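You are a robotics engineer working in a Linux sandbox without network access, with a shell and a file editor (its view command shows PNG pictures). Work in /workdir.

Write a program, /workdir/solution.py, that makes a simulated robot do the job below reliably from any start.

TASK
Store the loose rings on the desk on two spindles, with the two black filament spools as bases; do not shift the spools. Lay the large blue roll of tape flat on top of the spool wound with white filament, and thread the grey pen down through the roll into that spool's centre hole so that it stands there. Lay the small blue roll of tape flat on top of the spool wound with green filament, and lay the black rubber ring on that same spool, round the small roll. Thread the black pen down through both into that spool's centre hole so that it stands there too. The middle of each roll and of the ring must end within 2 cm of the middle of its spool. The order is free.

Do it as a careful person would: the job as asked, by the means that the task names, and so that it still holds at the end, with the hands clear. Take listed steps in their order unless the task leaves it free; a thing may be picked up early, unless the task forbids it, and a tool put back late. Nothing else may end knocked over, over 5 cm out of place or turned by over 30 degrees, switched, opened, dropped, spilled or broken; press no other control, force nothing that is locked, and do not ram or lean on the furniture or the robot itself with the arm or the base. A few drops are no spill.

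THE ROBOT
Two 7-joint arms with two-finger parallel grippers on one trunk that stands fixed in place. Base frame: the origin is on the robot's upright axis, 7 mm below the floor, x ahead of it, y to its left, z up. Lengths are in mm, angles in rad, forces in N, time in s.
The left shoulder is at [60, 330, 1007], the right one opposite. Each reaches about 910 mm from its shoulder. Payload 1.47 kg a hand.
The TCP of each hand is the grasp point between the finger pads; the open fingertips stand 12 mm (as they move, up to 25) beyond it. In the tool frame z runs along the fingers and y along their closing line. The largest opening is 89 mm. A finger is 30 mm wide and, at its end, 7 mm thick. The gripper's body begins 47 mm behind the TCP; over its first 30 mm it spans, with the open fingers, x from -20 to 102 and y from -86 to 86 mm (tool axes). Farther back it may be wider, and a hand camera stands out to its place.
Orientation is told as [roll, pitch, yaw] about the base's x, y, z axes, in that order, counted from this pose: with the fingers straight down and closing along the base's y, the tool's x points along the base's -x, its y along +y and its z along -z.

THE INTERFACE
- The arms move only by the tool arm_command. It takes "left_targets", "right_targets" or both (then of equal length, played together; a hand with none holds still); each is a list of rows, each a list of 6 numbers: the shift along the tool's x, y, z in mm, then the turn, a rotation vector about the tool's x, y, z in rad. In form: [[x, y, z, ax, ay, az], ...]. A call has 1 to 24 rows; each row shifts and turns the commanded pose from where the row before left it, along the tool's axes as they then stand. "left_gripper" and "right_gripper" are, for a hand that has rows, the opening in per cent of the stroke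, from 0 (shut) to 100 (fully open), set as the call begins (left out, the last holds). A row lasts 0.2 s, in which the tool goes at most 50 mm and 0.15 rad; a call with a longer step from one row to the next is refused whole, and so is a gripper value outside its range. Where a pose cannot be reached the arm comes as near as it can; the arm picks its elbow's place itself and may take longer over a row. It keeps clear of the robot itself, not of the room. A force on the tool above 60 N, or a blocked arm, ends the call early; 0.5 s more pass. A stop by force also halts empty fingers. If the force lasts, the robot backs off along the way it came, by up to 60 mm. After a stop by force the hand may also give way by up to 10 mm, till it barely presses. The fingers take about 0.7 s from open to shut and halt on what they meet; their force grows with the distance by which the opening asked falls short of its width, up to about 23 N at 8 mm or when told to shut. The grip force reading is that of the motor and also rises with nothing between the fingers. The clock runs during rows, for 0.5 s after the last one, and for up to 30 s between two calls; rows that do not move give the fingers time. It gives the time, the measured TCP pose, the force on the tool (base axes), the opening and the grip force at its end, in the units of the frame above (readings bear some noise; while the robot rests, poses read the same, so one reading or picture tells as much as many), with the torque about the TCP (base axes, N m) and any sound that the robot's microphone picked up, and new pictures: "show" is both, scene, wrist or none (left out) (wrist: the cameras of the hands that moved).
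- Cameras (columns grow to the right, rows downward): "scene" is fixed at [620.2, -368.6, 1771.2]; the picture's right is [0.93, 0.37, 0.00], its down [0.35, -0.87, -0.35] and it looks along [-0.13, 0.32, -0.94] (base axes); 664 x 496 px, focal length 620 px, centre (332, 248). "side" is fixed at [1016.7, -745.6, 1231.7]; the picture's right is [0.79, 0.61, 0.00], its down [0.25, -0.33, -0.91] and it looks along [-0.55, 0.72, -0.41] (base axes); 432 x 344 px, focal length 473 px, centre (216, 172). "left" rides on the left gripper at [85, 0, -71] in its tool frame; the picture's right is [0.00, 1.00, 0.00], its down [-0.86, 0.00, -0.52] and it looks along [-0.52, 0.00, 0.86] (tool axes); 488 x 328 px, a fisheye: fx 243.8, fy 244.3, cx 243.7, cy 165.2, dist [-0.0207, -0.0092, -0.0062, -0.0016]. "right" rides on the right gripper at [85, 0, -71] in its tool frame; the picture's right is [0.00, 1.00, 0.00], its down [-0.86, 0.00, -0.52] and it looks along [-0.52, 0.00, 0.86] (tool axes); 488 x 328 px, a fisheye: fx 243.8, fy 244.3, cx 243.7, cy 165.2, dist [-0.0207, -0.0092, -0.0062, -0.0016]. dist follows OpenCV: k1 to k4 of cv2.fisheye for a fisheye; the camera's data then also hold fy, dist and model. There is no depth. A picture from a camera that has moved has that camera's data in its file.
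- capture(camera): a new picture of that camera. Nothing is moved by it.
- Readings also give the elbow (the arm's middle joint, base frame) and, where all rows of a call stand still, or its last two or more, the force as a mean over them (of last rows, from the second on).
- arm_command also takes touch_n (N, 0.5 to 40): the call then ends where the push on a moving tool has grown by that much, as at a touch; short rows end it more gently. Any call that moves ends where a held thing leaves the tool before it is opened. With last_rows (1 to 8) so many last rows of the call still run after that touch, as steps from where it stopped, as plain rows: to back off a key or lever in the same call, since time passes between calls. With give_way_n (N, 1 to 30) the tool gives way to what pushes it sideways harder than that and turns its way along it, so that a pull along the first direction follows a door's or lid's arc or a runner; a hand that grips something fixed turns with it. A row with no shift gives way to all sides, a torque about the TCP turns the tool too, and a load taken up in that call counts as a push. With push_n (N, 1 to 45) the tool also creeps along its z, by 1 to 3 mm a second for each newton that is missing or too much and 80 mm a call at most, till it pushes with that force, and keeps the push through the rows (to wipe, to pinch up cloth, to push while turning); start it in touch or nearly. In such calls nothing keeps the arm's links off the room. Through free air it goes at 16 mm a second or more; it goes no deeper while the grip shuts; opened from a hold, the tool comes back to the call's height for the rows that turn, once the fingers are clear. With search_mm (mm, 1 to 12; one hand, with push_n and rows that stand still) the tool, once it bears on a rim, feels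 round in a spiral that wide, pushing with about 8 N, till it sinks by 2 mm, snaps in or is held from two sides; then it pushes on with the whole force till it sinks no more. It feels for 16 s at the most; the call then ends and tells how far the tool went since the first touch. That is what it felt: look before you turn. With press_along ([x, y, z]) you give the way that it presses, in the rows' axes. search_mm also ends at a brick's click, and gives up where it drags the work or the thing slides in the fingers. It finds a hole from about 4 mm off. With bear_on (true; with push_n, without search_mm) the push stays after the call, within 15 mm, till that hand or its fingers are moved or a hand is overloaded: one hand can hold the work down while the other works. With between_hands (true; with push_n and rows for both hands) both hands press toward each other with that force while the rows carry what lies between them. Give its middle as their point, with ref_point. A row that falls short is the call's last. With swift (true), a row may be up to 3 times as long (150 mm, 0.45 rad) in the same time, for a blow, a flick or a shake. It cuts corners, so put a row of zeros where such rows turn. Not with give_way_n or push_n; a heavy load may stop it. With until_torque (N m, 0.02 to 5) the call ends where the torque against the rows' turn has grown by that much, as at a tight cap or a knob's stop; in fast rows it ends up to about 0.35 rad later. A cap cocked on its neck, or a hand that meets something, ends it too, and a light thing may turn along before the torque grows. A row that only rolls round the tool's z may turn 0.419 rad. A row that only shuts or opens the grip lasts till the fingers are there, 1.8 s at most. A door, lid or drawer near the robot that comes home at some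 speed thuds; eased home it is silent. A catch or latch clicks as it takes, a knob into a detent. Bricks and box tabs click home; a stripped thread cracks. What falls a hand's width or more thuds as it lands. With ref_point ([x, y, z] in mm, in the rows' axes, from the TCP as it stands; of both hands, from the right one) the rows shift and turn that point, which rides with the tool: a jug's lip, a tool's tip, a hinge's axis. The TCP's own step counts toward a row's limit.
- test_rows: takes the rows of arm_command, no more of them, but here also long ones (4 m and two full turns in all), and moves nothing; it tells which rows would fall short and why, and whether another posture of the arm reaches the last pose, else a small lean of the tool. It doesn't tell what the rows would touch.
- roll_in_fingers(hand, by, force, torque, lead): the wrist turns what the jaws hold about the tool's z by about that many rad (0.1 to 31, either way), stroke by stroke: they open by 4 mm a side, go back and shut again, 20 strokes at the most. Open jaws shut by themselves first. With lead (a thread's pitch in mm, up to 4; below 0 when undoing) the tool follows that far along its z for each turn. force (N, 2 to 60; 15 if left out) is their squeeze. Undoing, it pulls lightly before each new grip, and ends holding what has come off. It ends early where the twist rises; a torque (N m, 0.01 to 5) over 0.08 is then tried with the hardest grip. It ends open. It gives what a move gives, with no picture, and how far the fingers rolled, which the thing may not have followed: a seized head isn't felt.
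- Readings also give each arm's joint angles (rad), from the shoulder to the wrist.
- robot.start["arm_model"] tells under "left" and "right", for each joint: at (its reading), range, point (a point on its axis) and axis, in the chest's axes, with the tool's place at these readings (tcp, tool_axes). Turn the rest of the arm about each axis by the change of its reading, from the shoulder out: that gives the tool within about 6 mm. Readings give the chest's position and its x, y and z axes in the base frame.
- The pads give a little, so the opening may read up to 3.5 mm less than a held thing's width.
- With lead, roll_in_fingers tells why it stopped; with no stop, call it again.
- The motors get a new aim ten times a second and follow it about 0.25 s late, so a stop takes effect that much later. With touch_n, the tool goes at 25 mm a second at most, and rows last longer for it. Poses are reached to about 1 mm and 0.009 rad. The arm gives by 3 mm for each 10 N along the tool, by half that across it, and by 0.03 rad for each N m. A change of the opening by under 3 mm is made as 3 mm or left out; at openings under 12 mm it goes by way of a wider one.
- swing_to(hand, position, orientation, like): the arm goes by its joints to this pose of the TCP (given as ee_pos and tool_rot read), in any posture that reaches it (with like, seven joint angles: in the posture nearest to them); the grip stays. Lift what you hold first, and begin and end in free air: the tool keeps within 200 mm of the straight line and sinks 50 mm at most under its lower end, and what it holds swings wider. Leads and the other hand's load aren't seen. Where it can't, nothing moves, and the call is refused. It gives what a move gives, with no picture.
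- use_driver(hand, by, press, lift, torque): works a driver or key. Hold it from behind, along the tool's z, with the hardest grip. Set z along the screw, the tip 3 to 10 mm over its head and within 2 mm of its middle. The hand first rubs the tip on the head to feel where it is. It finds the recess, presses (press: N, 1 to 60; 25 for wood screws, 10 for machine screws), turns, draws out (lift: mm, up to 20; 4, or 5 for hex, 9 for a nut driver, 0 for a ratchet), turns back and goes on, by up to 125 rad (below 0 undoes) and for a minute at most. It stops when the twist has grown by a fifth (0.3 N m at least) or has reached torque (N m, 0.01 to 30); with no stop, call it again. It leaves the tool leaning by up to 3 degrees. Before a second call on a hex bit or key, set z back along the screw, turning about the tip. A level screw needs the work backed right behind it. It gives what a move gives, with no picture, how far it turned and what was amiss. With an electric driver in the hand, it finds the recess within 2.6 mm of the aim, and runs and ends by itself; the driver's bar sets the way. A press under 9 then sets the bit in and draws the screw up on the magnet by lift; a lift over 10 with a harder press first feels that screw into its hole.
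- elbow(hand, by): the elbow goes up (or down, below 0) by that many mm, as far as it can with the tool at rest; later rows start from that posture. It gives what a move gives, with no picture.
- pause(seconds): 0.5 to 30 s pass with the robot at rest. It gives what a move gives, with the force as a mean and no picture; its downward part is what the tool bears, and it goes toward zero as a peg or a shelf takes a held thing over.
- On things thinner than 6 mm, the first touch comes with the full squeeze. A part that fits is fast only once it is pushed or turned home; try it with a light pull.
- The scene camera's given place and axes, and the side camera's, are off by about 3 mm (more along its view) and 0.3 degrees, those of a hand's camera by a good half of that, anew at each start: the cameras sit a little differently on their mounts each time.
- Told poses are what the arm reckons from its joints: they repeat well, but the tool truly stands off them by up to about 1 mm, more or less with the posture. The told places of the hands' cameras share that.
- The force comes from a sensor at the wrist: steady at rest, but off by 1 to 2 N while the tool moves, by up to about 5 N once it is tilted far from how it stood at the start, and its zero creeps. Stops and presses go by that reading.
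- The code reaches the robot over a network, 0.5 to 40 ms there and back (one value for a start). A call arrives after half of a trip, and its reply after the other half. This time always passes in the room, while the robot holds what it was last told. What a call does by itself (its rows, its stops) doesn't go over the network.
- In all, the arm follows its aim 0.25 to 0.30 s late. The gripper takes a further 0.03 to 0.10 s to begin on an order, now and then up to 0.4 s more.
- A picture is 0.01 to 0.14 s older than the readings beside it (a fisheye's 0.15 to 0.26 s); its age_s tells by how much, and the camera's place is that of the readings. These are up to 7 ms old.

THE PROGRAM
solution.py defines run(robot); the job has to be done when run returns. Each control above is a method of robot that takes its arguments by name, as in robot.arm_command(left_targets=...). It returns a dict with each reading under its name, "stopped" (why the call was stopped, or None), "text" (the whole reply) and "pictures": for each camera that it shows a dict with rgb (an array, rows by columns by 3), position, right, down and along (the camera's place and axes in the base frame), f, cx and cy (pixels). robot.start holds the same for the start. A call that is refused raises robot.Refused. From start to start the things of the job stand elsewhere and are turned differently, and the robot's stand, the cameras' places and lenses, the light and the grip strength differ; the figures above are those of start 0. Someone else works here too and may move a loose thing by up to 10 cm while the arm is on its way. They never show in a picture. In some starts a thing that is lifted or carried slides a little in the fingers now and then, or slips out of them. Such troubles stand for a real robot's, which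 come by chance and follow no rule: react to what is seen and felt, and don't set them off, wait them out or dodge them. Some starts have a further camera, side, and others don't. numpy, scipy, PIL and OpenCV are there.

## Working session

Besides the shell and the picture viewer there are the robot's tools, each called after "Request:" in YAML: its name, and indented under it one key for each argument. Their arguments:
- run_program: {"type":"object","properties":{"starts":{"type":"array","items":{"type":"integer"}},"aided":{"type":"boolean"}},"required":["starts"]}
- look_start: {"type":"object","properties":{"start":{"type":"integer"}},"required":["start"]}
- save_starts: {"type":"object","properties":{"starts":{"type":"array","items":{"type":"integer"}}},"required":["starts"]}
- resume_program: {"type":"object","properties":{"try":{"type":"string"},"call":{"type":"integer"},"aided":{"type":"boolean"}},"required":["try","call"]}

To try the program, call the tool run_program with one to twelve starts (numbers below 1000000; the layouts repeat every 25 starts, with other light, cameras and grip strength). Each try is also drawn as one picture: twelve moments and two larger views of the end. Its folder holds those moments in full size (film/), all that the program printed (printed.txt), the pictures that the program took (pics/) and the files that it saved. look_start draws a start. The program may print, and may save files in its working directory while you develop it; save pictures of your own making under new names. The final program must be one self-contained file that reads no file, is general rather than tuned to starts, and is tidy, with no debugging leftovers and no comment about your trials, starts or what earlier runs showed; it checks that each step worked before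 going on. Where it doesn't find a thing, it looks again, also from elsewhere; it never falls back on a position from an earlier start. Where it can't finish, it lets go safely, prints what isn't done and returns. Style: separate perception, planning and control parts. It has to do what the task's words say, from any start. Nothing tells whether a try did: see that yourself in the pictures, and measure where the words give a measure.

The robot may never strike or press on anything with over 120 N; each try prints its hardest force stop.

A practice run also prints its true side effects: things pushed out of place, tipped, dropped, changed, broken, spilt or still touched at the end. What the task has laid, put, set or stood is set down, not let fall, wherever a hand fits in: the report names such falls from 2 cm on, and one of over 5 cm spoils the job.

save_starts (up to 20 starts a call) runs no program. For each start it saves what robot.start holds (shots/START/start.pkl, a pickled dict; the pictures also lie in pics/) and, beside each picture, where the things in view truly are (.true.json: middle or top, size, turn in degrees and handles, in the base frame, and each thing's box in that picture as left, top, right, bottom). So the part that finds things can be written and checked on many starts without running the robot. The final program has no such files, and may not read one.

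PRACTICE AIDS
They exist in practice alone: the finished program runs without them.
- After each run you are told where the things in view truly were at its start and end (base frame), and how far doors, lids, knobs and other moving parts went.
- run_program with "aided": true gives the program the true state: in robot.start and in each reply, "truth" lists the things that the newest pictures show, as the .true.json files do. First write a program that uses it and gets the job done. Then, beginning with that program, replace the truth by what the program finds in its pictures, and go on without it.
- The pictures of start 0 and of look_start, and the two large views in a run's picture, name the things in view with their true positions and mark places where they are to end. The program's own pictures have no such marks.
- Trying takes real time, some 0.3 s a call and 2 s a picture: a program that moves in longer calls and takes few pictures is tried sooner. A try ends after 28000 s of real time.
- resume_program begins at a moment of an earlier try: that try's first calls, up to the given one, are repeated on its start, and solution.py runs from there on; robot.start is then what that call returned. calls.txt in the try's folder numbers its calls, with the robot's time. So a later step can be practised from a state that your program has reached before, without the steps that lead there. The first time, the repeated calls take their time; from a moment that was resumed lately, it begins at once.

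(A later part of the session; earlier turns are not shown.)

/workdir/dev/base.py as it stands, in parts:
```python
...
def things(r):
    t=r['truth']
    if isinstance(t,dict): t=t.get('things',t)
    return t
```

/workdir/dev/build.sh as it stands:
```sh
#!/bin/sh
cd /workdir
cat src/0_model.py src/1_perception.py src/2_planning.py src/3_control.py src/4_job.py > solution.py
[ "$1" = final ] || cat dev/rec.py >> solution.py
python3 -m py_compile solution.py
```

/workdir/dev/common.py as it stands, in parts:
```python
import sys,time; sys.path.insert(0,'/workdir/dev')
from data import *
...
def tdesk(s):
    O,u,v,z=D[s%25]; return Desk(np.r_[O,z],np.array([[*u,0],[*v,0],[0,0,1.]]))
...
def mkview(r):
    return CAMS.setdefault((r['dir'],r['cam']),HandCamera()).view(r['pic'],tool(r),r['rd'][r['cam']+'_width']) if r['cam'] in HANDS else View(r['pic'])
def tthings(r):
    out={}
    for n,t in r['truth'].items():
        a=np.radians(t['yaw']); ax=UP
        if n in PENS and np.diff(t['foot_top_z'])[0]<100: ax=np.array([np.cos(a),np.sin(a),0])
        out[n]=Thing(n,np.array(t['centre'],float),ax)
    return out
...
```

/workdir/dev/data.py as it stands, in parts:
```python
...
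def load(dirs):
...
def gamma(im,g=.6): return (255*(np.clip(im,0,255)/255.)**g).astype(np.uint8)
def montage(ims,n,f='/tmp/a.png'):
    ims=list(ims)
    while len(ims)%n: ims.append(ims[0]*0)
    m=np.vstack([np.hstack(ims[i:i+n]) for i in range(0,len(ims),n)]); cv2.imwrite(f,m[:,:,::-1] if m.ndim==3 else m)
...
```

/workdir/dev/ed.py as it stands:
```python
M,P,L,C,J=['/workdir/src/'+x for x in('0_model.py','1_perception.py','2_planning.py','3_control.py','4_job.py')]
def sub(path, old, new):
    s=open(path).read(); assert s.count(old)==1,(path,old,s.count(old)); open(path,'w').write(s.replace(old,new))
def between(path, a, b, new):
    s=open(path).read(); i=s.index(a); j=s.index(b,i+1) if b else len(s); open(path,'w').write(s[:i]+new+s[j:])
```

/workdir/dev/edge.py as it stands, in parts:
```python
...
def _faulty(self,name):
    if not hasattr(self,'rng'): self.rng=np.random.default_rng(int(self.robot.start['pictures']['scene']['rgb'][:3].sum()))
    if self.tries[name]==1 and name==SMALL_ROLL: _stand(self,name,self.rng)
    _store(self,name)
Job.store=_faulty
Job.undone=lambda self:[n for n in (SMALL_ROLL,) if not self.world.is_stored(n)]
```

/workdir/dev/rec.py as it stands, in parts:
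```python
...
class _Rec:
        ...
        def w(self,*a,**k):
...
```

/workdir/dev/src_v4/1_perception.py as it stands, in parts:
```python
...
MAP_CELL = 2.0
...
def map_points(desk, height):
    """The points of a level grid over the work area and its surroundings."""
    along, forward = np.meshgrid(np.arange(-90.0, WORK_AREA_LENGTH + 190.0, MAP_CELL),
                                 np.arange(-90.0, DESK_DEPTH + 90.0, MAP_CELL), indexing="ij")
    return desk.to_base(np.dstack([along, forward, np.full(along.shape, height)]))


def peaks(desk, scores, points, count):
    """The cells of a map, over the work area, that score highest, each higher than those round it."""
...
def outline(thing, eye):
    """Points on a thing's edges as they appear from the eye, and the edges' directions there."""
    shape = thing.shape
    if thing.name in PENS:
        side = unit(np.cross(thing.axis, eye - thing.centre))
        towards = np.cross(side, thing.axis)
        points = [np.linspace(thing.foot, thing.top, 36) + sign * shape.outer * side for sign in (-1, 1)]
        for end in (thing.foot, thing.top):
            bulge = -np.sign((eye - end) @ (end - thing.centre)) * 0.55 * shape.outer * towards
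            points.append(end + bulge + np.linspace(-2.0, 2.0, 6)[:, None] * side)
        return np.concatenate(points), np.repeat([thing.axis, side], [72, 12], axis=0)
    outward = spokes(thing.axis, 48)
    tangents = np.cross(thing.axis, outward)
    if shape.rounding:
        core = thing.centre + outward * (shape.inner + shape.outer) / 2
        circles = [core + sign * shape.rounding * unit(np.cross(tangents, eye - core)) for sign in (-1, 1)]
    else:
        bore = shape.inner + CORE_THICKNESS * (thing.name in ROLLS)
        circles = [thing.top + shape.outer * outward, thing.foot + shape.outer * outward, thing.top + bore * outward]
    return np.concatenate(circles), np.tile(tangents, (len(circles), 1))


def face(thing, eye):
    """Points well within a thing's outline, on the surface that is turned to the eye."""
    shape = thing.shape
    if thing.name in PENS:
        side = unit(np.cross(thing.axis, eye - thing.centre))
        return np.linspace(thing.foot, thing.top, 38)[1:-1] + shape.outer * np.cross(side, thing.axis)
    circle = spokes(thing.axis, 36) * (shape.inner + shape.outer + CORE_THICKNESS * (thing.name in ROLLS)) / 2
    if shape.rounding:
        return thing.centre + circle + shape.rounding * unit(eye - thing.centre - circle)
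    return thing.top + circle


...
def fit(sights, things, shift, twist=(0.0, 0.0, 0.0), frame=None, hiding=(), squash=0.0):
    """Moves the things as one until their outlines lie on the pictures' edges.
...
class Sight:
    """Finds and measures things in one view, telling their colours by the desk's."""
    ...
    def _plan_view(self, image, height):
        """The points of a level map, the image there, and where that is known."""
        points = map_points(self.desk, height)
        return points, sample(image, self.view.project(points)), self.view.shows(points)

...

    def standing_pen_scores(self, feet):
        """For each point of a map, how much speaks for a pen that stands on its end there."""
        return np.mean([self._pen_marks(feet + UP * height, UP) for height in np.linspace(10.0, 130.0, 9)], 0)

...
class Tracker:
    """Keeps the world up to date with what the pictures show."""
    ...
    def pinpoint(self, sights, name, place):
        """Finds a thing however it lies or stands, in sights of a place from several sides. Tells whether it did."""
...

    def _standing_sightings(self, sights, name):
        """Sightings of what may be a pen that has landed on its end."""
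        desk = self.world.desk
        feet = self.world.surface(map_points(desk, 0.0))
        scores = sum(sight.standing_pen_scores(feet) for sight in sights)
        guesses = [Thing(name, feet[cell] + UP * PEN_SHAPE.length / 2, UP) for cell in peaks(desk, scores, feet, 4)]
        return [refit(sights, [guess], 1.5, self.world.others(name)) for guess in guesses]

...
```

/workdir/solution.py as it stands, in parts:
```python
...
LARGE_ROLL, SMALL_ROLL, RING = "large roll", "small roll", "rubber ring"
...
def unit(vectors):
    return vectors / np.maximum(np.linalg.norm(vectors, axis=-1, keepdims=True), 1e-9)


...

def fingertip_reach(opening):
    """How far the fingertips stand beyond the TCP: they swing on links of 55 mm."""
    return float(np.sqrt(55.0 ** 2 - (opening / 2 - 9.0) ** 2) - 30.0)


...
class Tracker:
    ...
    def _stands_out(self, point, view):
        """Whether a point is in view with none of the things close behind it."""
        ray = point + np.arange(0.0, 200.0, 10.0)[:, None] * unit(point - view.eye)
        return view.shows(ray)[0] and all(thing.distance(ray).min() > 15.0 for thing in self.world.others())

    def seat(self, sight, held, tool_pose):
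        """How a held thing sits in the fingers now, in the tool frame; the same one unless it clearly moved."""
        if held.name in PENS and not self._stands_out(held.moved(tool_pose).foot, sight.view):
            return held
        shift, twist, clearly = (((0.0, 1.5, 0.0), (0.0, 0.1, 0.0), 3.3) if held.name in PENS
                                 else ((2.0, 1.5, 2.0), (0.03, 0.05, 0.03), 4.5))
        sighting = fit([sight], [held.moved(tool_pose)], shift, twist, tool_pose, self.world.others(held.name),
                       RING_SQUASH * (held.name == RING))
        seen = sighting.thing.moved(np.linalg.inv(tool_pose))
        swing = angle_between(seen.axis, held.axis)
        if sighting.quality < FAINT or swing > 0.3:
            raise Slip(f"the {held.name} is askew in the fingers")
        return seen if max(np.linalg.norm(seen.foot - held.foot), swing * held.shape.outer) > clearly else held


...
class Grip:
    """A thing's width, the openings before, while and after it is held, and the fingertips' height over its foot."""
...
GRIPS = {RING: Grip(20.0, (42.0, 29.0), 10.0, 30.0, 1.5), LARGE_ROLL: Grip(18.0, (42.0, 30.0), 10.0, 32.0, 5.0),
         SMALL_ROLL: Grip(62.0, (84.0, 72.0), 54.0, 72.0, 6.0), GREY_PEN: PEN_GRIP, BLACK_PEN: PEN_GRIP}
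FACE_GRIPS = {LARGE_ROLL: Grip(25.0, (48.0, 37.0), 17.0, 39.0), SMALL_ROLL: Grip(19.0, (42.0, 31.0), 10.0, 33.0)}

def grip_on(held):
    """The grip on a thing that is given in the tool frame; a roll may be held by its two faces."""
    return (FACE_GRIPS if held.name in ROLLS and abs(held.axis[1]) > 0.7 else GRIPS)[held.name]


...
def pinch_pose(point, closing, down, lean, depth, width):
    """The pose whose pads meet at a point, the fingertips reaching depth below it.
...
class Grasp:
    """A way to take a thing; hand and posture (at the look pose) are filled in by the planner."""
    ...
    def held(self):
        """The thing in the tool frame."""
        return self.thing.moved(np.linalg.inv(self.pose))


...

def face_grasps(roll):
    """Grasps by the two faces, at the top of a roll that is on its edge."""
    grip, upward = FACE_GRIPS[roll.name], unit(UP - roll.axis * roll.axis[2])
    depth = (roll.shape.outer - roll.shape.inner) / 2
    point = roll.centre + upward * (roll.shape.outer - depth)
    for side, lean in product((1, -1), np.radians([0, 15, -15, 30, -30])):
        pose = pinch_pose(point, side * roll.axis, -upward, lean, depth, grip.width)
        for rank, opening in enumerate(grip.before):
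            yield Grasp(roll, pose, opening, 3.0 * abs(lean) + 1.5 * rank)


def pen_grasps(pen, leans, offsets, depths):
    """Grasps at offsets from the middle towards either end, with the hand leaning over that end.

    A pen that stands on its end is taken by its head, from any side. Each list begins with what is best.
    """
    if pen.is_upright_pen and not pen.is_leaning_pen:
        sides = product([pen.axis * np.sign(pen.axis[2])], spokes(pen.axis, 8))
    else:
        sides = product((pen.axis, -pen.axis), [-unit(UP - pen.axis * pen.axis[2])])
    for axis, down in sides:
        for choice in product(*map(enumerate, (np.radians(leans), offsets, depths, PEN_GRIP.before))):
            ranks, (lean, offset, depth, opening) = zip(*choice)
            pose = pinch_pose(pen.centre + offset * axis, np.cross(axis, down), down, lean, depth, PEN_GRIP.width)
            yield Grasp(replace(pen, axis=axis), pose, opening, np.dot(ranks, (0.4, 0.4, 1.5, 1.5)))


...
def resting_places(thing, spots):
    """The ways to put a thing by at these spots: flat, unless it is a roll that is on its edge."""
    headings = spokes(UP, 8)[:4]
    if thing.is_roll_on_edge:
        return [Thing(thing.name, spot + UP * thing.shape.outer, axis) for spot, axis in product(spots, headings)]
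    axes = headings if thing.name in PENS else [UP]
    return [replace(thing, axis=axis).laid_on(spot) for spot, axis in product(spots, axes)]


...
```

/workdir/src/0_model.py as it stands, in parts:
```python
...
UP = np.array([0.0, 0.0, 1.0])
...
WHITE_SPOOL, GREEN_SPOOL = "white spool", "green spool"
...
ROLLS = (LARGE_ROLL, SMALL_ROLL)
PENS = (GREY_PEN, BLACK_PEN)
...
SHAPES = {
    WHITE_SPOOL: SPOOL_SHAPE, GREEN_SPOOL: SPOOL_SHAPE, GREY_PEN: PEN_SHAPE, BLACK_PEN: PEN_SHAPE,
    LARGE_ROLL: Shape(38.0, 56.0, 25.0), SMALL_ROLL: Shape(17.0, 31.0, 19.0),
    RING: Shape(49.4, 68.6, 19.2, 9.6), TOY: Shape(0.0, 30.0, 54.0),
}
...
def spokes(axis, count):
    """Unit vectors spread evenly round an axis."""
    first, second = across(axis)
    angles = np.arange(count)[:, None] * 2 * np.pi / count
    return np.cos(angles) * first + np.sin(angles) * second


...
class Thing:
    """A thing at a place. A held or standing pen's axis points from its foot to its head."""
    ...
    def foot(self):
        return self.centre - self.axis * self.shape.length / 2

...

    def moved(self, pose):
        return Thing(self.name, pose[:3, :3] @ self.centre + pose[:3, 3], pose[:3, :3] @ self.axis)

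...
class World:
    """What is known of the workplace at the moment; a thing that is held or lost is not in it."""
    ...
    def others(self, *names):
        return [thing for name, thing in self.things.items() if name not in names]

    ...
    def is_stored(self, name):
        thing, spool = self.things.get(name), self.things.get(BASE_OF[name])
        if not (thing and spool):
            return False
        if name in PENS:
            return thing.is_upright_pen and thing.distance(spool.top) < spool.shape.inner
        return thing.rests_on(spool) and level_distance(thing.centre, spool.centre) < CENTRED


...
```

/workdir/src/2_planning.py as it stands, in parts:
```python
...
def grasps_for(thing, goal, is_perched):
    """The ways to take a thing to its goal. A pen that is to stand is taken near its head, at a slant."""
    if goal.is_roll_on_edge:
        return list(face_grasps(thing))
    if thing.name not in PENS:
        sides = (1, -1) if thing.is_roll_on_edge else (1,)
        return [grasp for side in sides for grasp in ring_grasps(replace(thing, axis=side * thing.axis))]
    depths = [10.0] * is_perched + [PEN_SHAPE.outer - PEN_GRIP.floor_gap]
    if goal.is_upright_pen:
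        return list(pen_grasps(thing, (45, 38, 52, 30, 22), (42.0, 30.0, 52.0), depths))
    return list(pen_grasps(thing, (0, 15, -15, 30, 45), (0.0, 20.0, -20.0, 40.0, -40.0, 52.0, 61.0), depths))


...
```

```bash
cd /workdir && python - <<'E'
import sys; sys.path.insert(0,'/workdir/dev')
from ed import *
sub(M,'''    def moved(self, pose):
        return Thing(self.name, pose''','''    def end_towards(self, point):
        return self.top if (point - self.centre) @ self.axis >= 0.0 else self.foot

    def moved(self, pose):
        return Thing(self.name, pose''')
sub(P,'''        circles = [thing.top + shape.outer * outward, thing.foot + shape.outer * outward, thing.top + bore * outward]
''','''        circles = [end + shape.outer * outward for end in (thing.top, thing.foot)]
        circles.append(thing.end_towards(eye) + bore * outward)
''')
sub(P,"    return thing.top + circle\n","    return thing.end_towards(eye) + circle\n")
sub(P,'''    def standing_pen_scores(self, feet):''','''    def blue_patches(self, height):
        """For each point of a level map, how much of what is round it looks blue."""
        _, blue, known = self._plan_view(self.blue, height)
        return ndimage.gaussian_filter(blue * known, 10.0 / MAP_CELL)

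    def standing_pen_scores(self, feet):''')
sub(P,'''        if name in PENS:
            sightings += self._standing_sightings(''','''        if name in ROLLS:
            sightings += self._edgewise_sightings(sights, name)
        if name in PENS:
            sightings += self._standing_sightings(''')
sub(P,'''    def _standing_sightings(self, sights, name):''','''    def _edgewise_sightings(self, sights, name):
        """Sightings of what may be a roll that has landed on its edge, found by the top of its wall."""
        desk, shape, hiding = self.world.desk, SHAPES[name], self.world.others(name)
        centres = map_points(desk, shape.outer)
        scores = np.prod([sight.blue_patches(1.5 * shape.outer + 0.5 * shape.inner) for sight in sights], 0)
        return [fit(sights, [Thing(name, centres[cell], axis)], (5.0, 5.0, 1.0), (0.0, 0.0, 0.25), hiding=hiding)
                for cell, axis in product(peaks(desk, np.cbrt(scores), centres, 2), spokes(UP, 8)[:4])]

    def _standing_sightings(self, sights, name):''')
sub(L,'''        sides = (1, -1) if thing.is_roll_on_edge else (1,)
''','''        sides = (1, -1) if thing.is_roll_on_edge else (np.sign(thing.axis[2]),)
''')
E
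dev/build.sh final
cat > dev/t_edge2.py <<'E'
# pinpoint of the rolls on recorded look_for pictures; argv: source dir, run dirs
import sys; sys.path.insert(0,'/workdir/dev')
import common; from common import *
src=sys.argv[1]; exec(open(src+'/0_model.py').read()+open(src+'/1_perception.py').read(),common.__dict__)
from common import *
for d in sys.argv[2:]:
    ends={int(l.split()[0]):n for l in open(d+'/trace.txt') for n in ROLLS if ' pinpoint ' in l and n in l.split('->')[0]}
    if not ends: continue
    A=[r for r in load([d]) if r['cam']!='scene']; V={}
    for r in A:
        if r['i']<=max(ends): V[r['i']]=mkview(r)
    for e,n in ends.items():
        R=[r for r in A if r['i']<=e][-3:]; T=tthings(R[-1])
        if n not in T or WHITE_SPOOL not in T: continue
        dk=tdesk(R[0]['s']); dk.corner[2]=T[WHITE_SPOOL].foot[2]; true=T.pop(n); w=World(dk,T); t=time.time()
        try: ok=Tracker(w).pinpoint([Sight(V[r['i']],dk) for r in R],n,true.centre)
        except Setback: continue
        h=np.diff(R[-1]['truth'][n]['foot_top_z'])[0]
        print(d.split('/')[-1],e,n[:5],'h%.0f z%.0f'%(h,true.centre[2]-dk.height),('err %.0f tilt %.0f'%(np.linalg.norm(w.things[n].centre-true.centre),np.degrees(w.things[n].tilt))) if ok else '-',flush=True)
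E
(OMP_NUM_THREADS=1 python dev/t_edge2.py dev/src_v4 runs/056_* > /tmp/o0.txt 2>&1 & OMP_NUM_THREADS=1 python dev/t_edge2.py src runs/056_* > /tmp/o1.txt 2>&1; wait); paste /tmp/o0.txt <(cut -d' ' -f6- /tmp/o1.txt)
python - <<'E'
import sys; sys.path.insert(0,'/workdir/dev')
from data import *
L=pickle.load(open('/workdir/runs/056_start10/log.pkl','rb'))
for i in range(91,108):
    n,tag,k,r=L[i]; t=[x for x in r.get('truth',[]) if x['name']=='insulating tape']
    print(i,n[:5],tag.split('<')[:5][2:],np.round(r.get('right_ee_pos',[])),r.get('right_width'),[(x['centre'],x['foot_top_z']) for x in t] if n=='capture' else '',(r.get('stopped') or '')[:40])
R=load(['/workdir/runs/056_start10']); montage([gamma(r['pic']['rgb']) for r in R if 89<=r['i']<=107],2)
E
```

```text
056_start10 82 small h87 z31 -	err 1 tilt 90
056_start10 131 small h87 z30 err 8 tilt 76	err 2 tilt 90
056_start19 53 small h87 z30 err 4 tilt 88	err 2 tilt 89
056_start3 83 small h76 z30 -	err 1 tilt 90
056_start3 93 small h76 z30 -	-
056_start3 102 small h76 z30 -	-
056_start3 111 small h76 z30 -	-
056_start3 121 small h76 z30 -	-
056_start306 81 small h83 z31 -	err 1 tilt 90
056_start306 90 small h83 z31 -	-
056_start306 99 small h83 z31 err 9 tilt 68	err 9 tilt 68
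91 arm_c ['feel', 'descend', 'pick_up'] [682. -36. 821.] 41.8  
92 pause ['look', 'lies_ready', 'pick_up'] [682. -36. 821.] 41.8  
93 captu ['lies_ready', 'pick_up', 'store'] [] None [([680.0, -39.0, 778.0], [734.0, 821.0])] 
94 arm_c ['pick_up', 'store', '_faulty'] [682. -36. 821.] 20.5  
95 arm_c ['pick_up', 'store', '_faulty'] [682. -36. 821.] 20.5  
96 arm_c ['glide', 'carry', 'carry'] [683. -36. 825.] 20.5  
97 pause ['look', 'seat_has_changed', 'carry'] [683. -36. 825.] 20.5  
98 captu ['seat_has_changed', 'carry', 'store'] [] None [([682.0, -41.0, 781.0], [737.0, 825.0])] 
99 arm_c ['glide', 'carry', 'carry'] [683. -36. 827.] 20.5  
100 arm_c ['glide', 'carry', 'carry'] [561. -14. 832.] 20.5  
101 arm_c ['glide', 'lower', ''] [561. -14. 832.] 20.5  
102 arm_c ['feel', 'lower', ''] [562. -13. 822.] 20.5  stopped in row 6 (right hand): the force
103 arm_c ['glide', 'lower', ''] [561. -14. 832.] 20.5  
104 arm_c ['glide', 'lower', ''] [561. -14. 832.] 20.5  
105 arm_c ['feel', 'lower', ''] [561. -14. 822.] 20.5  stopped in row 5 (right hand): the force
106 arm_c ['glide', 'lower', ''] [561. -14. 832.] 20.5  
107 arm_c ['glide', 'let_go', 'run'] [682. -36. 846.] 20.5  
```

View /tmp/a.png

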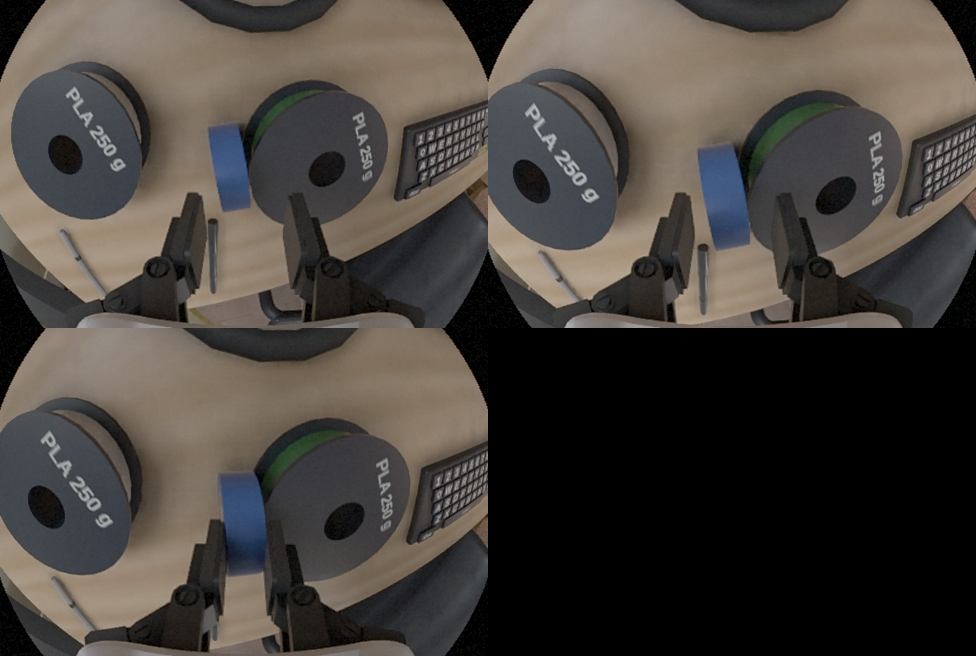

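```bash
cd /workdir && python - <<'E'
import sys; sys.path.insert(0,'/workdir/dev')
from ed import *
sub(M,'''def fingertip_reach(opening):''','''def is_held_by_faces(held):
    """Whether a thing, given in the tool frame, is a roll with a finger on each of its flat faces."""
    return held.name in ROLLS and abs(held.axis[1]) > 0.7


def fingertip_reach(opening):''')
sub(L,'''    """The grip on a thing that is given in the tool frame; a roll may be held by its two faces."""
    return (FACE_GRIPS if held.name in ROLLS and abs(held.axis[1]) > 0.7 else GRIPS)[held.name]
''','''    return (FACE_GRIPS if is_held_by_faces(held) else GRIPS)[held.name]
''')
sub(P,'''        """How a held thing sits in the fingers now, in the tool frame; the same one unless it clearly moved."""
        if held.name in PENS and not self._stands_out(held.moved(tool_pose).foot, sight.view):
            return held
''','''        """How a held thing sits in the fingers now, in the tool frame; the same one unless it clearly moved.

        That cannot be told of a roll that is seen edge on, nor of a pen in front of other things.
        """
        if is_held_by_faces(held) or held.name in PENS and not self._stands_out(held.moved(tool_pose).foot, sight.view):
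            return held
''')
E
dev/build.sh final; awk 'length>120' solution.py
D=$(grep -lE " pinpoint .*roll\] " runs/0[2-5]*/trace.txt | grep -v 056_ | xargs -n1 dirname | tail -22); echo $D | wc -w
(OMP_NUM_THREADS=1 timeout 560 python dev/t_edge2.py dev/src_v4 $D > /tmp/o0.txt 2>&1 & OMP_NUM_THREADS=1 timeout 560 python dev/t_edge2.py src $D > /tmp/o1.txt 2>&1; wait); wc -l /tmp/o?.txt; diff /tmp/o0.txt /tmp/o1.txt | grep '^[<>]' | sort -k2,3 -s | head -50
```

```text
16
  24 /tmp/o0.txt
  24 /tmp/o1.txt
  48 total
```

```bash
cd /workdir && python - <<'E'
s=open('dev/edge.py').read()
s=s.replace("if self.tries[name]==1 and name==SMALL_ROLL:","if self.tries[name]==1:")
s=s.replace("for n in (SMALL_ROLL,) if","for n in (ROLLS[int(__import__('os').getcwd().split('start')[-1]) not in (4,13)],) if")
open('dev/edge.py','w').write(s)
E
dev/build.sh final; cat dev/edge.py dev/rec.py >> solution.py; python -m py_compile solution.py
```

```text
(no output)
```

Request:
run_program:
  starts: [306,3,10,1,7,22,4,13]
  aided: true

```text
start 306: the program ran to its end; ended at 200 s after 128 calls; force stops 0; side effects: none; picture: runs/057_start306/film.png
truly, at the start (base frame, mm): masking tape middle [664.0, 289.0, 746.0], turned -168.0 degrees; filament spool middle [616.0, 72.0, 753.0], turned 54.0 degrees; pen middle [327.0, 4.0, 738.0], turned -70.0 degrees; insulating tape middle [498.0, 147.0, 743.0], turned 21.0 degrees; filament spool middle [668.0, -126.0, 753.0], turned -102.0 degrees; ball stand middle [816.0, 61.0, 743.0], turned -39.0 degrees; pen middle [471.0, -22.0, 738.0], turned 32.0 degrees; keyboard esc key middle [742.0, -238.0, 748.0], slid to -0.0 (shut 0.0, open 3.0)
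truly, at the end (base frame, mm): masking tape middle [664.0, 289.0, 746.0], turned -168.0 degrees; filament spool middle [616.0, 72.0, 753.0], turned 54.0 degrees; pen middle [327.0, 4.0, 738.0], turned -70.0 degrees; insulating tape middle [668.0, -125.0, 783.0], turned 79.0 degrees; filament spool middle [668.0, -126.0, 753.0], turned -102.0 degrees; ball stand middle [816.0, 61.0, 743.0], turned -39.0 degrees; pen middle [471.0, -22.0, 738.0], turned 32.0 degrees; flannel shirt middle [305.0, 685.0, 1433.0], turned -40.0 degrees
truly, parts that move: keyboard esc key slides from 0 (shut) to 3 (open) mm: -0 at the start, -0 to -0 on the way, -0 at the end; keyboard letter a key slides from 0 (shut) to 3 (open) mm: -0 at the start, -0 to -0 on the way, -0 at the end; keyboard letter q key slides from 0 (shut) to 3 (open) mm: -0 at the start, -0 to -0 on the way, -0 at the end; keyboard one key slides from 0 (shut) to 3 (open) mm: -0 at the start, -0 to -0 on the way, -0 at the end; keyboard letter z key slides from 0 (shut) to 3 (open) mm: -0 at the start, -0 to -0 on the way, -0 at the end; keyboard letter s key slides from 0 (shut) to 3 (open) mm: -0 at the start, -0 to -0 on the way, -0 at the end; keyboard letter w key slides from 0 (shut) to 3 (open) mm: -0 at the start, -0 to -0 on the way, -0 at the end; keyboard two key slides from 0 (shut) to 3 (open) mm: -0 at the start, -0 to -0 on the way, -0 at the end
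Setback: the small roll slipped.
Setback: the small roll slipped.

start 3: the program ran to its end; ended at 244 s after 154 calls; force stops 0; side effects: none; picture: runs/057_start3/film.png
truly, at the start (base frame, mm): masking tape middle [614.0, 327.0, 750.0], turned 141.0 degrees; filament spool middle [586.0, 24.0, 757.0], turned -41.0 degrees; pen middle [375.0, -11.0, 742.0], turned -122.0 degrees; insulating tape middle [499.0, 177.0, 747.0], turned 15.0 degrees; filament spool middle [588.0, -201.0, 757.0], turned 45.0 degrees; ball stand middle [806.0, 18.0, 747.0], turned -41.0 degrees; pen middle [368.0, 56.0, 742.0], turned 42.0 degrees
truly, at the end (base frame, mm): masking tape middle [614.0, 327.0, 750.0], turned 141.0 degrees; filament spool middle [586.0, 24.0, 757.0], turned -41.0 degrees; pen middle [375.0, -11.0, 742.0], turned -122.0 degrees; insulating tape middle [587.0, -200.0, 787.0], turned -115.0 degrees; filament spool middle [588.0, -201.0, 757.0], turned 45.0 degrees; ball stand middle [806.0, 18.0, 747.0], turned -41.0 degrees; pen middle [368.0, 56.0, 742.0], turned 42.0 degrees; flannel shirt middle [312.0, 656.0, 1437.0], turned -41.0 degrees
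truly, parts that move: keyboard one key slides from 0 (shut) to 3 (open) mm: -0 at the start, -0 to -0 on the way, -0 at the end; keyboard letter q key slides from 0 (shut) to 3 (open) mm: -0 at the start, -0 to -0 on the way, -0 at the end; keyboard letter a key slides from 0 (shut) to 3 (open) mm: -0 at the start, -0 to -0 on the way, -0 at the end; keyboard esc key slides from 0 (shut) to 3 (open) mm: -0 at the start, -0 to -0 on the way, -0 at the end; keyboard two key slides from 0 (shut) to 3 (open) mm: -0 at the start, -0 to -0 on the way, -0 at the end; keyboard letter z key slides from 0 (shut) to 3 (open) mm: -0 at the start, -0 to -0 on the way, -0 at the end; keyboard letter w key slides from 0 (shut) to 3 (open) mm: -0 at the start, -0 to -0 on the way, -0 at the end; keyboard letter s key slides from 0 (shut) to 3 (open) mm: -0 at the start, -0 to -0 on the way, -0 at the end
Setback: STOOD small roll at [ 595. -128.  766.] [0.09 1.   0.  ].

start 10: the program ran to its end; ended at 245 s after 154 calls; force stops 0; side effects: none; picture: runs/057_start10/film.png
truly, at the start (base frame, mm): masking tape middle [694.0, 261.0, 759.0], turned 127.0 degrees; filament spool middle [635.0, 73.0, 767.0], turned -121.0 degrees; pen middle [443.0, 37.0, 751.0], turned -146.0 degrees; insulating tape middle [529.0, 182.0, 756.0], turned -166.0 degrees; filament spool middle [718.0, -102.0, 767.0], turned -119.0 degrees; ball stand middle [827.0, 30.0, 757.0], turned -39.0 degrees; pen middle [547.0, -104.0, 751.0], turned 30.0 degrees
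truly, at the end (base frame, mm): masking tape middle [694.0, 261.0, 759.0], turned 127.0 degrees; filament spool middle [635.0, 73.0, 767.0], turned -121.0 degrees; pen middle [443.0, 37.0, 751.0], turned -146.0 degrees; insulating tape middle [719.0, -102.0, 796.0], turned -153.0 degrees; filament spool middle [718.0, -102.0, 767.0], turned -119.0 degrees; ball stand middle [827.0, 30.0, 757.0], turned -39.0 degrees; pen middle [547.0, -104.0, 751.0], turned 30.0 degrees; flannel shirt middle [313.0, 652.0, 1446.0], turned -39.0 degrees
truly, parts that move: keyboard one key slides from 0 (shut) to 3 (open) mm: -0 at the start, -0 to -0 on the way, -0 at the end; keyboard letter q key slides from 0 (shut) to 3 (open) mm: -0 at the start, -0 to -0 on the way, -0 at the end; keyboard letter a key slides from 0 (shut) to 3 (open) mm: -0 at the start, -0 to -0 on the way, -0 at the end; keyboard esc key slides from 0 (shut) to 3 (open) mm: -0 at the start, -0 to -0 on the way, -0 at the end; keyboard two key slides from 0 (shut) to 3 (open) mm: -0 at the start, -0 to -0 on the way, -0 at the end; keyboard letter z key slides from 0 (shut) to 3 (open) mm: -0 at the start, -0 to -0 on the way, -0 at the end; keyboard letter w key slides from 0 (shut) to 3 (open) mm: -0 at the start, -0 to -0 on the way, -0 at the end; keyboard letter s key slides from 0 (shut) to 3 (open) mm: -0 at the start, -0 to -0 on the way, -0 at the end
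Setback: STOOD small roll at [672. -46. 777.] [-0.64  0.77  0.  ].

start 1: the program ran to its end; ended at 168 s after 108 calls; force stops 0; side effects: insulating tape on the floor; insulating tape was dropped, not set down; picture: runs/057_start1/film.png
truly, at the start (base frame, mm): masking tape middle [299.0, 668.0, 756.0], turned 85.0 degrees; filament spool middle [489.0, 411.0, 764.0], turned -168.0 degrees; pen middle [352.0, 308.0, 748.0], turned 118.0 degrees; insulating tape middle [306.0, 540.0, 753.0], turned -99.0 degrees; filament spool middle [649.0, 394.0, 764.0], turned 1.0 degrees; ball stand middle [646.0, 604.0, 754.0], turned 1.0 degrees; pen middle [566.0, 291.0, 748.0], turned -171.0 degrees; flannel shirt middle [-147.0, 752.0, 1443.0], turned 0.0 degrees
truly, at the end (base frame, mm): masking tape middle [299.0, 668.0, 756.0], turned 85.0 degrees; filament spool middle [489.0, 411.0, 764.0], turned -168.0 degrees; pen middle [352.0, 308.0, 748.0], turned 118.0 degrees; insulating tape middle [-250.0, 354.0, 13.0], turned -43.0 degrees; filament spool middle [649.0, 394.0, 764.0], turned 1.0 degrees; ball stand middle [646.0, 604.0, 754.0], turned 1.0 degrees; pen middle [566.0, 291.0, 748.0], turned -171.0 degrees; flannel shirt middle [-147.0, 752.0, 1443.0], turned 0.0 degrees
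truly, parts that move: keyboard one key slides from 0 (shut) to 3 (open) mm: -0 at the start, -0 to -0 on the way, -0 at the end; keyboard letter q key slides from 0 (shut) to 3 (open) mm: -0 at the start, -0 to -0 on the way, -0 at the end; keyboard two key slides from 0 (shut) to 3 (open) mm: -0 at the start, -0 to -0 on the way, -0 at the end; keyboard letter a key slides from 0 (shut) to 3 (open) mm: -0 at the start, -0 to -0 on the way, -0 at the end; keyboard letter w key slides from 0 (shut) to 3 (open) mm: -0 at the start, -0 to -0 on the way, -0 at the end; keyboard esc key slides from 0 (shut) to 3 (open) mm: -0 at the start, -0 to -0 on the way, -0 at the end; keyboard letter z key slides from 0 (shut) to 3 (open) mm: -0 at the start, -0 to -0 on the way, -0 at the end; keyboard three key slides from 0 (shut) to 3 (open) mm: -0 at the start, -0 to -0 on the way, -0 at the end
Setback: the small roll slipped.
Not done: the small roll was not found.

start 7: the program ran to its end; ended at 243 s after 153 calls; force stops 0; side effects: none; picture: runs/057_start7/film.png
truly, at the start (base frame, mm): masking tape middle [691.0, 175.0, 756.0], turned -46.0 degrees; filament spool middle [567.0, -61.0, 764.0], turned 55.0 degrees; pen middle [436.0, 30.0, 748.0], turned -133.0 degrees; insulating tape middle [527.0, 158.0, 753.0], turned 155.0 degrees; filament spool middle [620.0, -245.0, 764.0], turned -76.0 degrees; ball stand middle [806.0, -70.0, 754.0], turned -49.0 degrees; pen middle [423.0, -212.0, 748.0], turned 128.0 degrees; keyboard esc key middle [683.0, -352.0, 759.0], slid to -0.0 (shut 0.0, open 3.0); keyboard letter z key middle [707.0, -350.0, 759.0], slid to -0.0 (shut 0.0, open 3.0); keyboard letter a key middle [718.0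, -331.0, 759.0], slid to -0.0 (shut 0.0, open 3.0); keyboard letter x key middle [719.0, -365.0, 759.0], slid to -0.0 (shut 0.0, open 3.0); keyboard letter q key middle [730.0, -315.0, 759.0], slid to -0.0 (shut 0.0, open 3.0); keyboard letter s key middle [730.0, -347.0, 759.0], slid to -0.0 (shut 0.0, open 3.0); keyboard one key middle [740.0, -297.0, 759.0], slid to -0.0 (shut 0.0, open 3.0); keyboard letter w key middle [742.0, -330.0, 759.0], slid to -0.0 (shut 0.0, open 3.0); keyboard letter c key middle [731.0, -380.0, 759.0], slid to -0.0 (shut 0.0, open 3.0)
truly, at the end (base frame, mm): masking tape middle [691.0, 175.0, 756.0], turned -46.0 degrees; filament spool middle [567.0, -61.0, 764.0], turned 55.0 degrees; pen middle [436.0, 30.0, 748.0], turned -133.0 degrees; insulating tape middle [622.0, -246.0, 793.0], turned 120.0 degrees; filament spool middle [620.0, -245.0, 764.0], turned -76.0 degrees; ball stand middle [806.0, -70.0, 754.0], turned -49.0 degrees; pen middle [423.0, -212.0, 748.0], turned 128.0 degrees; flannel shirt middle [408.0, 631.0, 1443.0], turned -49.0 degrees
truly, parts that move: keyboard esc key slides from 0 (shut) to 3 (open) mm: -0 at the start, -0 to -0 on the way, -0 at the end; keyboard letter z key slides from 0 (shut) to 3 (open) mm: -0 at the start, -0 to -0 on the way, -0 at the end; keyboard letter a key slides from 0 (shut) to 3 (open) mm: -0 at the start, -0 to -0 on the way, -0 at the end; keyboard letter x key slides from 0 (shut) to 3 (open) mm: -0 at the start, -0 to -0 on the way, -0 at the end; keyboard letter q key slides from 0 (shut) to 3 (open) mm: -0 at the start, -0 to -0 on the way, -0 at the end; keyboard letter s key slides from 0 (shut) to 3 (open) mm: -0 at the start, -0 to -0 on the way, -0 at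 the end; keyboard one key slides from 0 (shut) to 3 (open) mm: -0 at the start, -0 to -0 on the way, -0 at the end; keyboard letter w key slides from 0 (shut) to 3 (open) mm: -0 at the start, -0 to -0 on the way, -0 at the end
Setback: STOOD small roll at [ 549. -184.  774.] [-0.59 -0.81  0.  ].

start 22: the program ran to its end; ended at 245 s after 153 calls; force stops 0; side effects: none; picture: runs/057_start22/film.png
truly, at the start (base frame, mm): masking tape middle [564.0, 364.0, 745.0], turned -38.0 degrees; filament spool middle [549.0, 68.0, 753.0], turned -58.0 degrees; pen middle [322.0, 1.0, 737.0], turned -46.0 degrees; insulating tape middle [381.0, 121.0, 742.0], turned -51.0 degrees; filament spool middle [638.0, -150.0, 753.0], turned -115.0 degrees; ball stand middle [815.0, 104.0, 743.0], turned -38.0 degrees; pen middle [441.0, -113.0, 737.0], turned 21.0 degrees; rubber stress toy middle [711.0, 189.0, 759.0], turned -38.0 degrees
truly, at the end (base frame, mm): masking tape middle [564.0, 364.0, 745.0], turned -38.0 degrees; filament spool middle [549.0, 68.0, 753.0], turned -58.0 degrees; pen middle [322.0, 1.0, 737.0], turned -46.0 degrees; insulating tape middle [640.0, -152.0, 782.0], turned -65.0 degrees; filament spool middle [638.0, -150.0, 753.0], turned -115.0 degrees; ball stand middle [815.0, 104.0, 743.0], turned -38.0 degrees; pen middle [441.0, -113.0, 737.0], turned 21.0 degrees; flannel shirt middle [256.0, 671.0, 1432.0], turned -38.0 degrees
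truly, parts that move: keyboard esc key slides from 0 (shut) to 3 (open) mm: -0 at the start, -0 to -0 on the way, -0 at the end; keyboard letter a key slides from 0 (shut) to 3 (open) mm: -0 at the start, -0 to -0 on the way, -0 at the end; keyboard letter z key slides from 0 (shut) to 3 (open) mm: -0 at the start, -0 to -0 on the way, -0 at the end; keyboard letter q key slides from 0 (shut) to 3 (open) mm: -0 at the start, -0 to -0 on the way, -0 at the end; keyboard one key slides from 0 (shut) to 3 (open) mm: -0 at the start, -0 to -0 on the way, -0 at the end; keyboard letter s key slides from 0 (shut) to 3 (open) mm: -0 at the start, -0 to -0 on the way, -0 at the end; keyboard letter w key slides from 0 (shut) to 3 (open) mm: -0 at the start, -0 to -0 on the way, -0 at the end; keyboard letter x key slides from 0 (shut) to 3 (open) mm: -0 at the start, -0 to -0 on the way, -0 at the end
Setback: STOOD small roll at [654. -57. 764.] [-0.98  0.17  0.  ].

start 4: the program ran to its end; ended at 209 s after 127 calls; force stops 0; side effects: none; picture: runs/057_start4/film.png
truly, at the start (base frame, mm): masking tape middle [626.0, 230.0, 750.0], turned -39.0 degrees; filament spool middle [595.0, -17.0, 758.0], turned -128.0 degrees; pen middle [466.0, 13.0, 742.0], turned 72.0 degrees; insulating tape middle [564.0, 125.0, 747.0], turned 47.0 degrees; filament spool middle [674.0, -135.0, 758.0], turned 140.0 degrees; ball stand middle [822.0, 38.0, 748.0], turned -43.0 degrees; pen middle [583.0, -192.0, 742.0], turned -27.0 degrees; flannel shirt middle [296.0, 634.0, 1437.0], turned -39.0 degrees
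truly, at the end (base frame, mm): masking tape middle [588.0, -17.0, 790.0], turned -162.0 degrees; filament spool middle [595.0, -17.0, 758.0], turned -128.0 degrees; pen middle [466.0, 13.0, 742.0], turned 72.0 degrees; insulating tape middle [564.0, 125.0, 747.0], turned 47.0 degrees; filament spool middle [674.0, -137.0, 758.0], turned 139.0 degrees; ball stand middle [822.0, 38.0, 748.0], turned -43.0 degrees; pen middle [583.0, -192.0, 742.0], turned -27.0 degrees; flannel shirt middle [296.0, 634.0, 1437.0], turned -39.0 degrees
truly, parts that move: keyboard one key slides from 0 (shut) to 3 (open) mm: -0 at the start, -0 to -0 on the way, -0 at the end; keyboard letter q key slides from 0 (shut) to 3 (open) mm: -0 at the start, -0 to -0 on the way, -0 at the end; keyboard two key slides from 0 (shut) to 3 (open) mm: -0 at the start, -0 to -0 on the way, -0 at the end; keyboard letter a key slides from 0 (shut) to 3 (open) mm: -0 at the start, -0 to -0 on the way, -0 at the end; keyboard esc key slides from 0 (shut) to 3 (open) mm: -0 at the start, -0 to -0 on the way, -0 at the end; keyboard letter w key slides from 0 (shut) to 3 (open) mm: -0 at the start, -0 to -0 on the way, -0 at the end; keyboard letter z key slides from 0 (shut) to 3 (open) mm: -0 at the start, -0 to -0 on the way, -0 at the end; keyboard three key slides from 0 (shut) to 3 (open) mm: -0 at the start, -0 to -0 on the way, -0 at the end
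Setback: the large roll is not seen where it was set down.

start 13: the program ran to its end; ended at 149 s after 91 calls; force stops 0; side effects: none; picture: runs/057_start13/film.png
truly, at the start (base frame, mm): masking tape middle [634.0, 30.0, 756.0], turned -92.0 degrees; filament spool middle [513.0, -133.0, 763.0], turned 137.0 degrees; pen middle [519.0, 77.0, 748.0], turned -151.0 degrees; insulating tape middle [375.0, -76.0, 753.0], turned -32.0 degrees; filament spool middle [644.0, -322.0, 763.0], turned 87.0 degrees; ball stand middle [792.0, -194.0, 753.0], turned 52.0 degrees; pen middle [447.0, -243.0, 748.0], turned -78.0 degrees
truly, at the end (base frame, mm): masking tape middle [513.0, -132.0, 796.0], turned -105.0 degrees; filament spool middle [513.0, -133.0, 763.0], turned 137.0 degrees; pen middle [519.0, 77.0, 748.0], turned -151.0 degrees; insulating tape middle [375.0, -76.0, 753.0], turned -32.0 degrees; filament spool middle [644.0, -322.0, 763.0], turned 87.0 degrees; ball stand middle [792.0, -194.0, 753.0], turned 52.0 degrees; pen middle [447.0, -243.0, 748.0], turned -78.0 degrees; flannel shirt middle [427.0, 552.0, 1443.0], turned -49.0 degrees
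truly, parts that move: keyboard esc key slides from 0 (shut) to 3 (open) mm: -0 at the start, -0 to -0 on the way, -0 at the end; keyboard letter a key slides from 0 (shut) to 3 (open) mm: -0 at the start, -0 to -0 on the way, -0 at the end; keyboard letter q key slides from 0 (shut) to 3 (open) mm: -0 at the start, -0 to -0 on the way, -0 at the end; keyboard letter z key slides from 0 (shut) to 3 (open) mm: -0 at the start, -0 to -0 on the way, -0 at the end; keyboard one key slides from 0 (shut) to 3 (open) mm: -0 at the start, -0 to -0 on the way, -0 at the end; keyboard letter s key slides from 0 (shut) to 3 (open) mm: -0 at the start, -0 to -0 on the way, -0 at the end; keyboard letter w key slides from 0 (shut) to 3 (open) mm: -0 at the start, -0 to -0 on the way, -0 at the end; keyboard letter x key slides from 0 (shut) to 3 (open) mm: -0 at the start, -0 to -0 on the way, -0 at the end
Setback: there is no way to carry the large roll.
```

```bash
cd /workdir && python - <<'E'
import sys; sys.path.insert(0,'/workdir/dev')
from data import *
for s in (1,306):
    L=pickle.load(open(f'/workdir/runs/057_start{s}/log.pkl','rb'))
    for i,(n,tag,k,r) in enumerate(L):
        if 'left the tool' in (r.get('stopped') or ''):
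            h='left' if 'left_targets' in k else 'right'
            j=max(x for x in range(i) if h+'_width' in L[x][3])
            print(s,i,tag,'width before',L[j][3][h+'_width'],'force',L[j][3][h+'_finger_force'],np.round(r[h+'_ee_pos']),np.round(r[h+'_tool_rot'],2),r['stopped'][:70])
R=load(['/workdir/runs/057_start4']); last=None
for r in R:
    x=(r['truth']['green spool']['centre'],r['truth']['large roll']['centre'])
    if x!=last: print(r['i'],r['tag'][:70],x)
    last=x
E
for s in 1 306 4 13 3 10 7 22; do echo "== $s"; grep -E " (pick_up|put_down|store|look_for) " runs/057_start$s/trace.txt | sed -E 's/ [0-9]+\.[0-9]s$//; s/(small|large) roll/r/g; s/\.[0-9]([],])/\1/g; s/, /,/g; s/ +/ /g; s/cost[0-9.]+ //; s/ax\[[^]]*\]/^/g' | cut -c1-100 | ( [ $s = 3 -o $s = 10 -o $s = 7 -o $s = 22 ] && awk '$1>70' | grep -v store || cat ); done
```

```text
1 50 _command<_play<glide<carry<carry<_stand<_faulty<run width before 19.3 force 23.1 [307. 546. 866.] [ 0.    0.   -1.57] stopped in row 4 (left hand): the held thing left the tool; the comman
306 27 _command<_play<glide<carry<carry<_stand<_faulty<run width before 60.8 force 20.5 [479. 156. 791.] [ 0.45 -0.55 -0.68] stopped in row 20 (right hand): the held thing left the tool; the comm
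306 63 _command<_play<glide<carry<carry<store<_faulty<run width before 60.8 force 21.5 [529. 140. 818.] [ 0.    0.   -1.05] stopped in row 5 (right hand): the held thing left the tool; the comma
3 survey<run<run<run<<module><_run_code<_run_module_as_main ([674.0, -135.0, 758.0], [626.0, 230.0, 750.0])
27 picture<look<seat_has_changed<carry<_stand<_faulty<run<run ([674.0, -135.0, 758.0], [626.0, 225.0, 801.0])
37 picture<look<put_down<_stand<_faulty<run<run ([674.0, -135.0, 758.0], [546.0, 222.0, 872.0])
39 survey<run<run<run<<module><_run_code<_run_module_as_main ([674.0, -137.0, 758.0], [763.0, -122.0, 774.0])
100 picture<look<seat_has_changed<carry<store<_faulty<run<run ([674.0, -137.0, 758.0], [764.0, -120.0, 808.0])
103 picture<look<put_down<store<_faulty<run<run ([674.0, -137.0, 758.0], [588.0, -17.0, 809.0])
112 picture<look<put_down<store<_faulty<run<run ([674.0, -137.0, 758.0], [588.0, -17.0, 790.0])
== 1
22 pick_up [G(left lean48 o84 [308,539,774]) r[305,543,773]^] -> True
36 put_down [r[305,543,773]^] -> None
49 pick_up [G(left lean0 o42 [306,546,816]) r[685,469,773]^] -> True
50 store [r] -> SETBACK the r slipped
107 look_for [r] -> False
== 306
22 pick_up [G(right lean48 o84 [496,146,763]) r[501,146,763]^] -> True
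27 store [r] -> SETBACK the r slipped
48 look_for [r] -> True
62 pick_up [G(right lean0 o84 [528,140,759]) r[667,-126,781]] -> True
63 store [r] -> SETBACK the r slipped
84 look_for [r] -> True
98 pick_up [G(right lean0 o84 [527,139,759]) r[668,-126,781]] -> True
113 put_down [r[668,-126,781]] -> None
113 store [r] -> None
== 4
23 pick_up [G(right lean48 o42 [575,215,771]) r[618,234,794]^] -> True
37 put_down [r[618,234,794]^] -> SETBACK the r is not seen where it was set down
37 store [r] -> SETBACK the r is not seen where it was set down
83 look_for [r] -> True
97 pick_up [G(right lean9 o42 [746,-83,805]) r[592,-17,790]] -> True
112 put_down [r[592,-17,790]] -> None
112 store [r] -> None
== 13
22 pick_up [G(right lean48 o42 [624,-12,775]) r[632,35,798]^] -> True
23 store [r] -> SETBACK there is no way to carry the r
47 look_for [r] -> True
61 pick_up [G(left lean0 o42 [621,75,772]) r[513,-132,794]] -> True
76 put_down [r[513,-132,794]] -> None
76 store [r] -> None
== 3
82 look_for [r] -> True
96 pick_up [G(right lean0 o42 [592,-128,808]) r[512,-109,766]^] -> True
109 put_down [r[512,-109,766]^] -> None
122 pick_up [G(right lean-42 o84 [497,-96,771]) r[587,-200,784]] -> True
139 put_down [r[587,-200,784]] -> None
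== 10
81 look_for [r] -> True
94 pick_up [G(right lean0 o42 [675,-43,820]) r[553,-6,776]^] -> True
108 put_down [r[553,-6,776]^] -> None
122 pick_up [G(left lean-42 o84 [521,-4,782]) r[717,-102,795]] -> True
138 put_down [r[717,-102,795]] -> None
== 7
81 look_for [r] -> True
95 pick_up [G(right lean0 o42 [550,-186,817]) r[494,-148,774]^] -> True
108 put_down [r[494,-148,774]^] -> None
122 pick_up [G(left lean-35 o84 [477,-160,780]) r[620,-246,792]] -> True
138 put_down [r[620,-246,792]] -> None
== 22
81 look_for [r] -> True
95 pick_up [G(right lean0 o42 [655,-59,806]) r[683,-31,763]^] -> True
108 put_down [r[683,-31,763]^] -> None
122 pick_up [G(left lean-42 o84 [686,-10,769]) r[638,-151,782]] -> True
138 put_down [r[638,-151,782]] -> None
```

```bash
cd /workdir && python - <<'E'
import sys; sys.path.insert(0,'/workdir/dev')
from ed import *
sub(M,'''    """Whether a thing, given in the tool frame, is a roll with a finger on each of its flat faces."""
    return held.name in ROLLS and abs''','''    """Whether a thing, given in the tool frame, is the small roll with a finger on each of its flat faces."""
    return held.name == SMALL_ROLL and abs''')
sub(L,'''FACE_GRIPS = {LARGE_ROLL: Grip(25.0, (48.0, 37.0), 17.0, 39.0), SMALL_ROLL: Grip(19.0, (42.0, 31.0), 10.0, 33.0)}''','''FACE_GRIP = Grip(19.0, (42.0, 31.0), 10.0, 33.0)''')
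sub(L,"    return (FACE_GRIPS if is_held_by_faces(held) else GRIPS)[held.name]","    return FACE_GRIP if is_held_by_faces(held) else GRIPS[held.name]")
between(L,'def face_grasps(roll):','def pen_grasps(','''def face_grasps(roll):
    """Grasps from above by the two faces, which reach the small roll even where it stands against a spool."""
    upward, depth = unit(UP - roll.axis * roll.axis[2]), (roll.shape.outer - roll.shape.inner) / 2
    point = roll.centre + upward * (roll.shape.outer - depth)
    for side, lean in product((1, -1), np.radians([0, 15, -15, 30, -30])):
        pose = pinch_pose(point, side * roll.axis, -upward, lean, depth, FACE_GRIP.width)
        for rank, opening in enumerate(FACE_GRIP.before):
            yield Grasp(roll, pose, opening, 3.0 * abs(lean) + 1.5 * rank)


''')
sub(L,'''    """The ways to put a thing by at these spots: flat, unless it is a roll that is on its edge."""
    headings = spokes(UP, 8)[:4]
    if thing.is_roll_on_edge:
''','''    """The ways to put a thing by at these spots: flat, unless it is the small roll and on its edge."""
    headings = spokes(UP, 8)[:4]
    if thing.name == SMALL_ROLL and thing.is_roll_on_edge:
''')
E
dev/build.sh final; awk 'length>120' solution.py; python -m pyflakes solution.py 2>/dev/null; grep -nE "open\(|pickle|truth|import os" solution.py; cp solution.py dev/final_v5.py; rm -rf dev/src_v5; cp -r src dev/src_v5; diff dev/final_v4.py solution.py | grep -c '^[<>]'; wc -l solution.py
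```

```text
102
1977 solution.py
```

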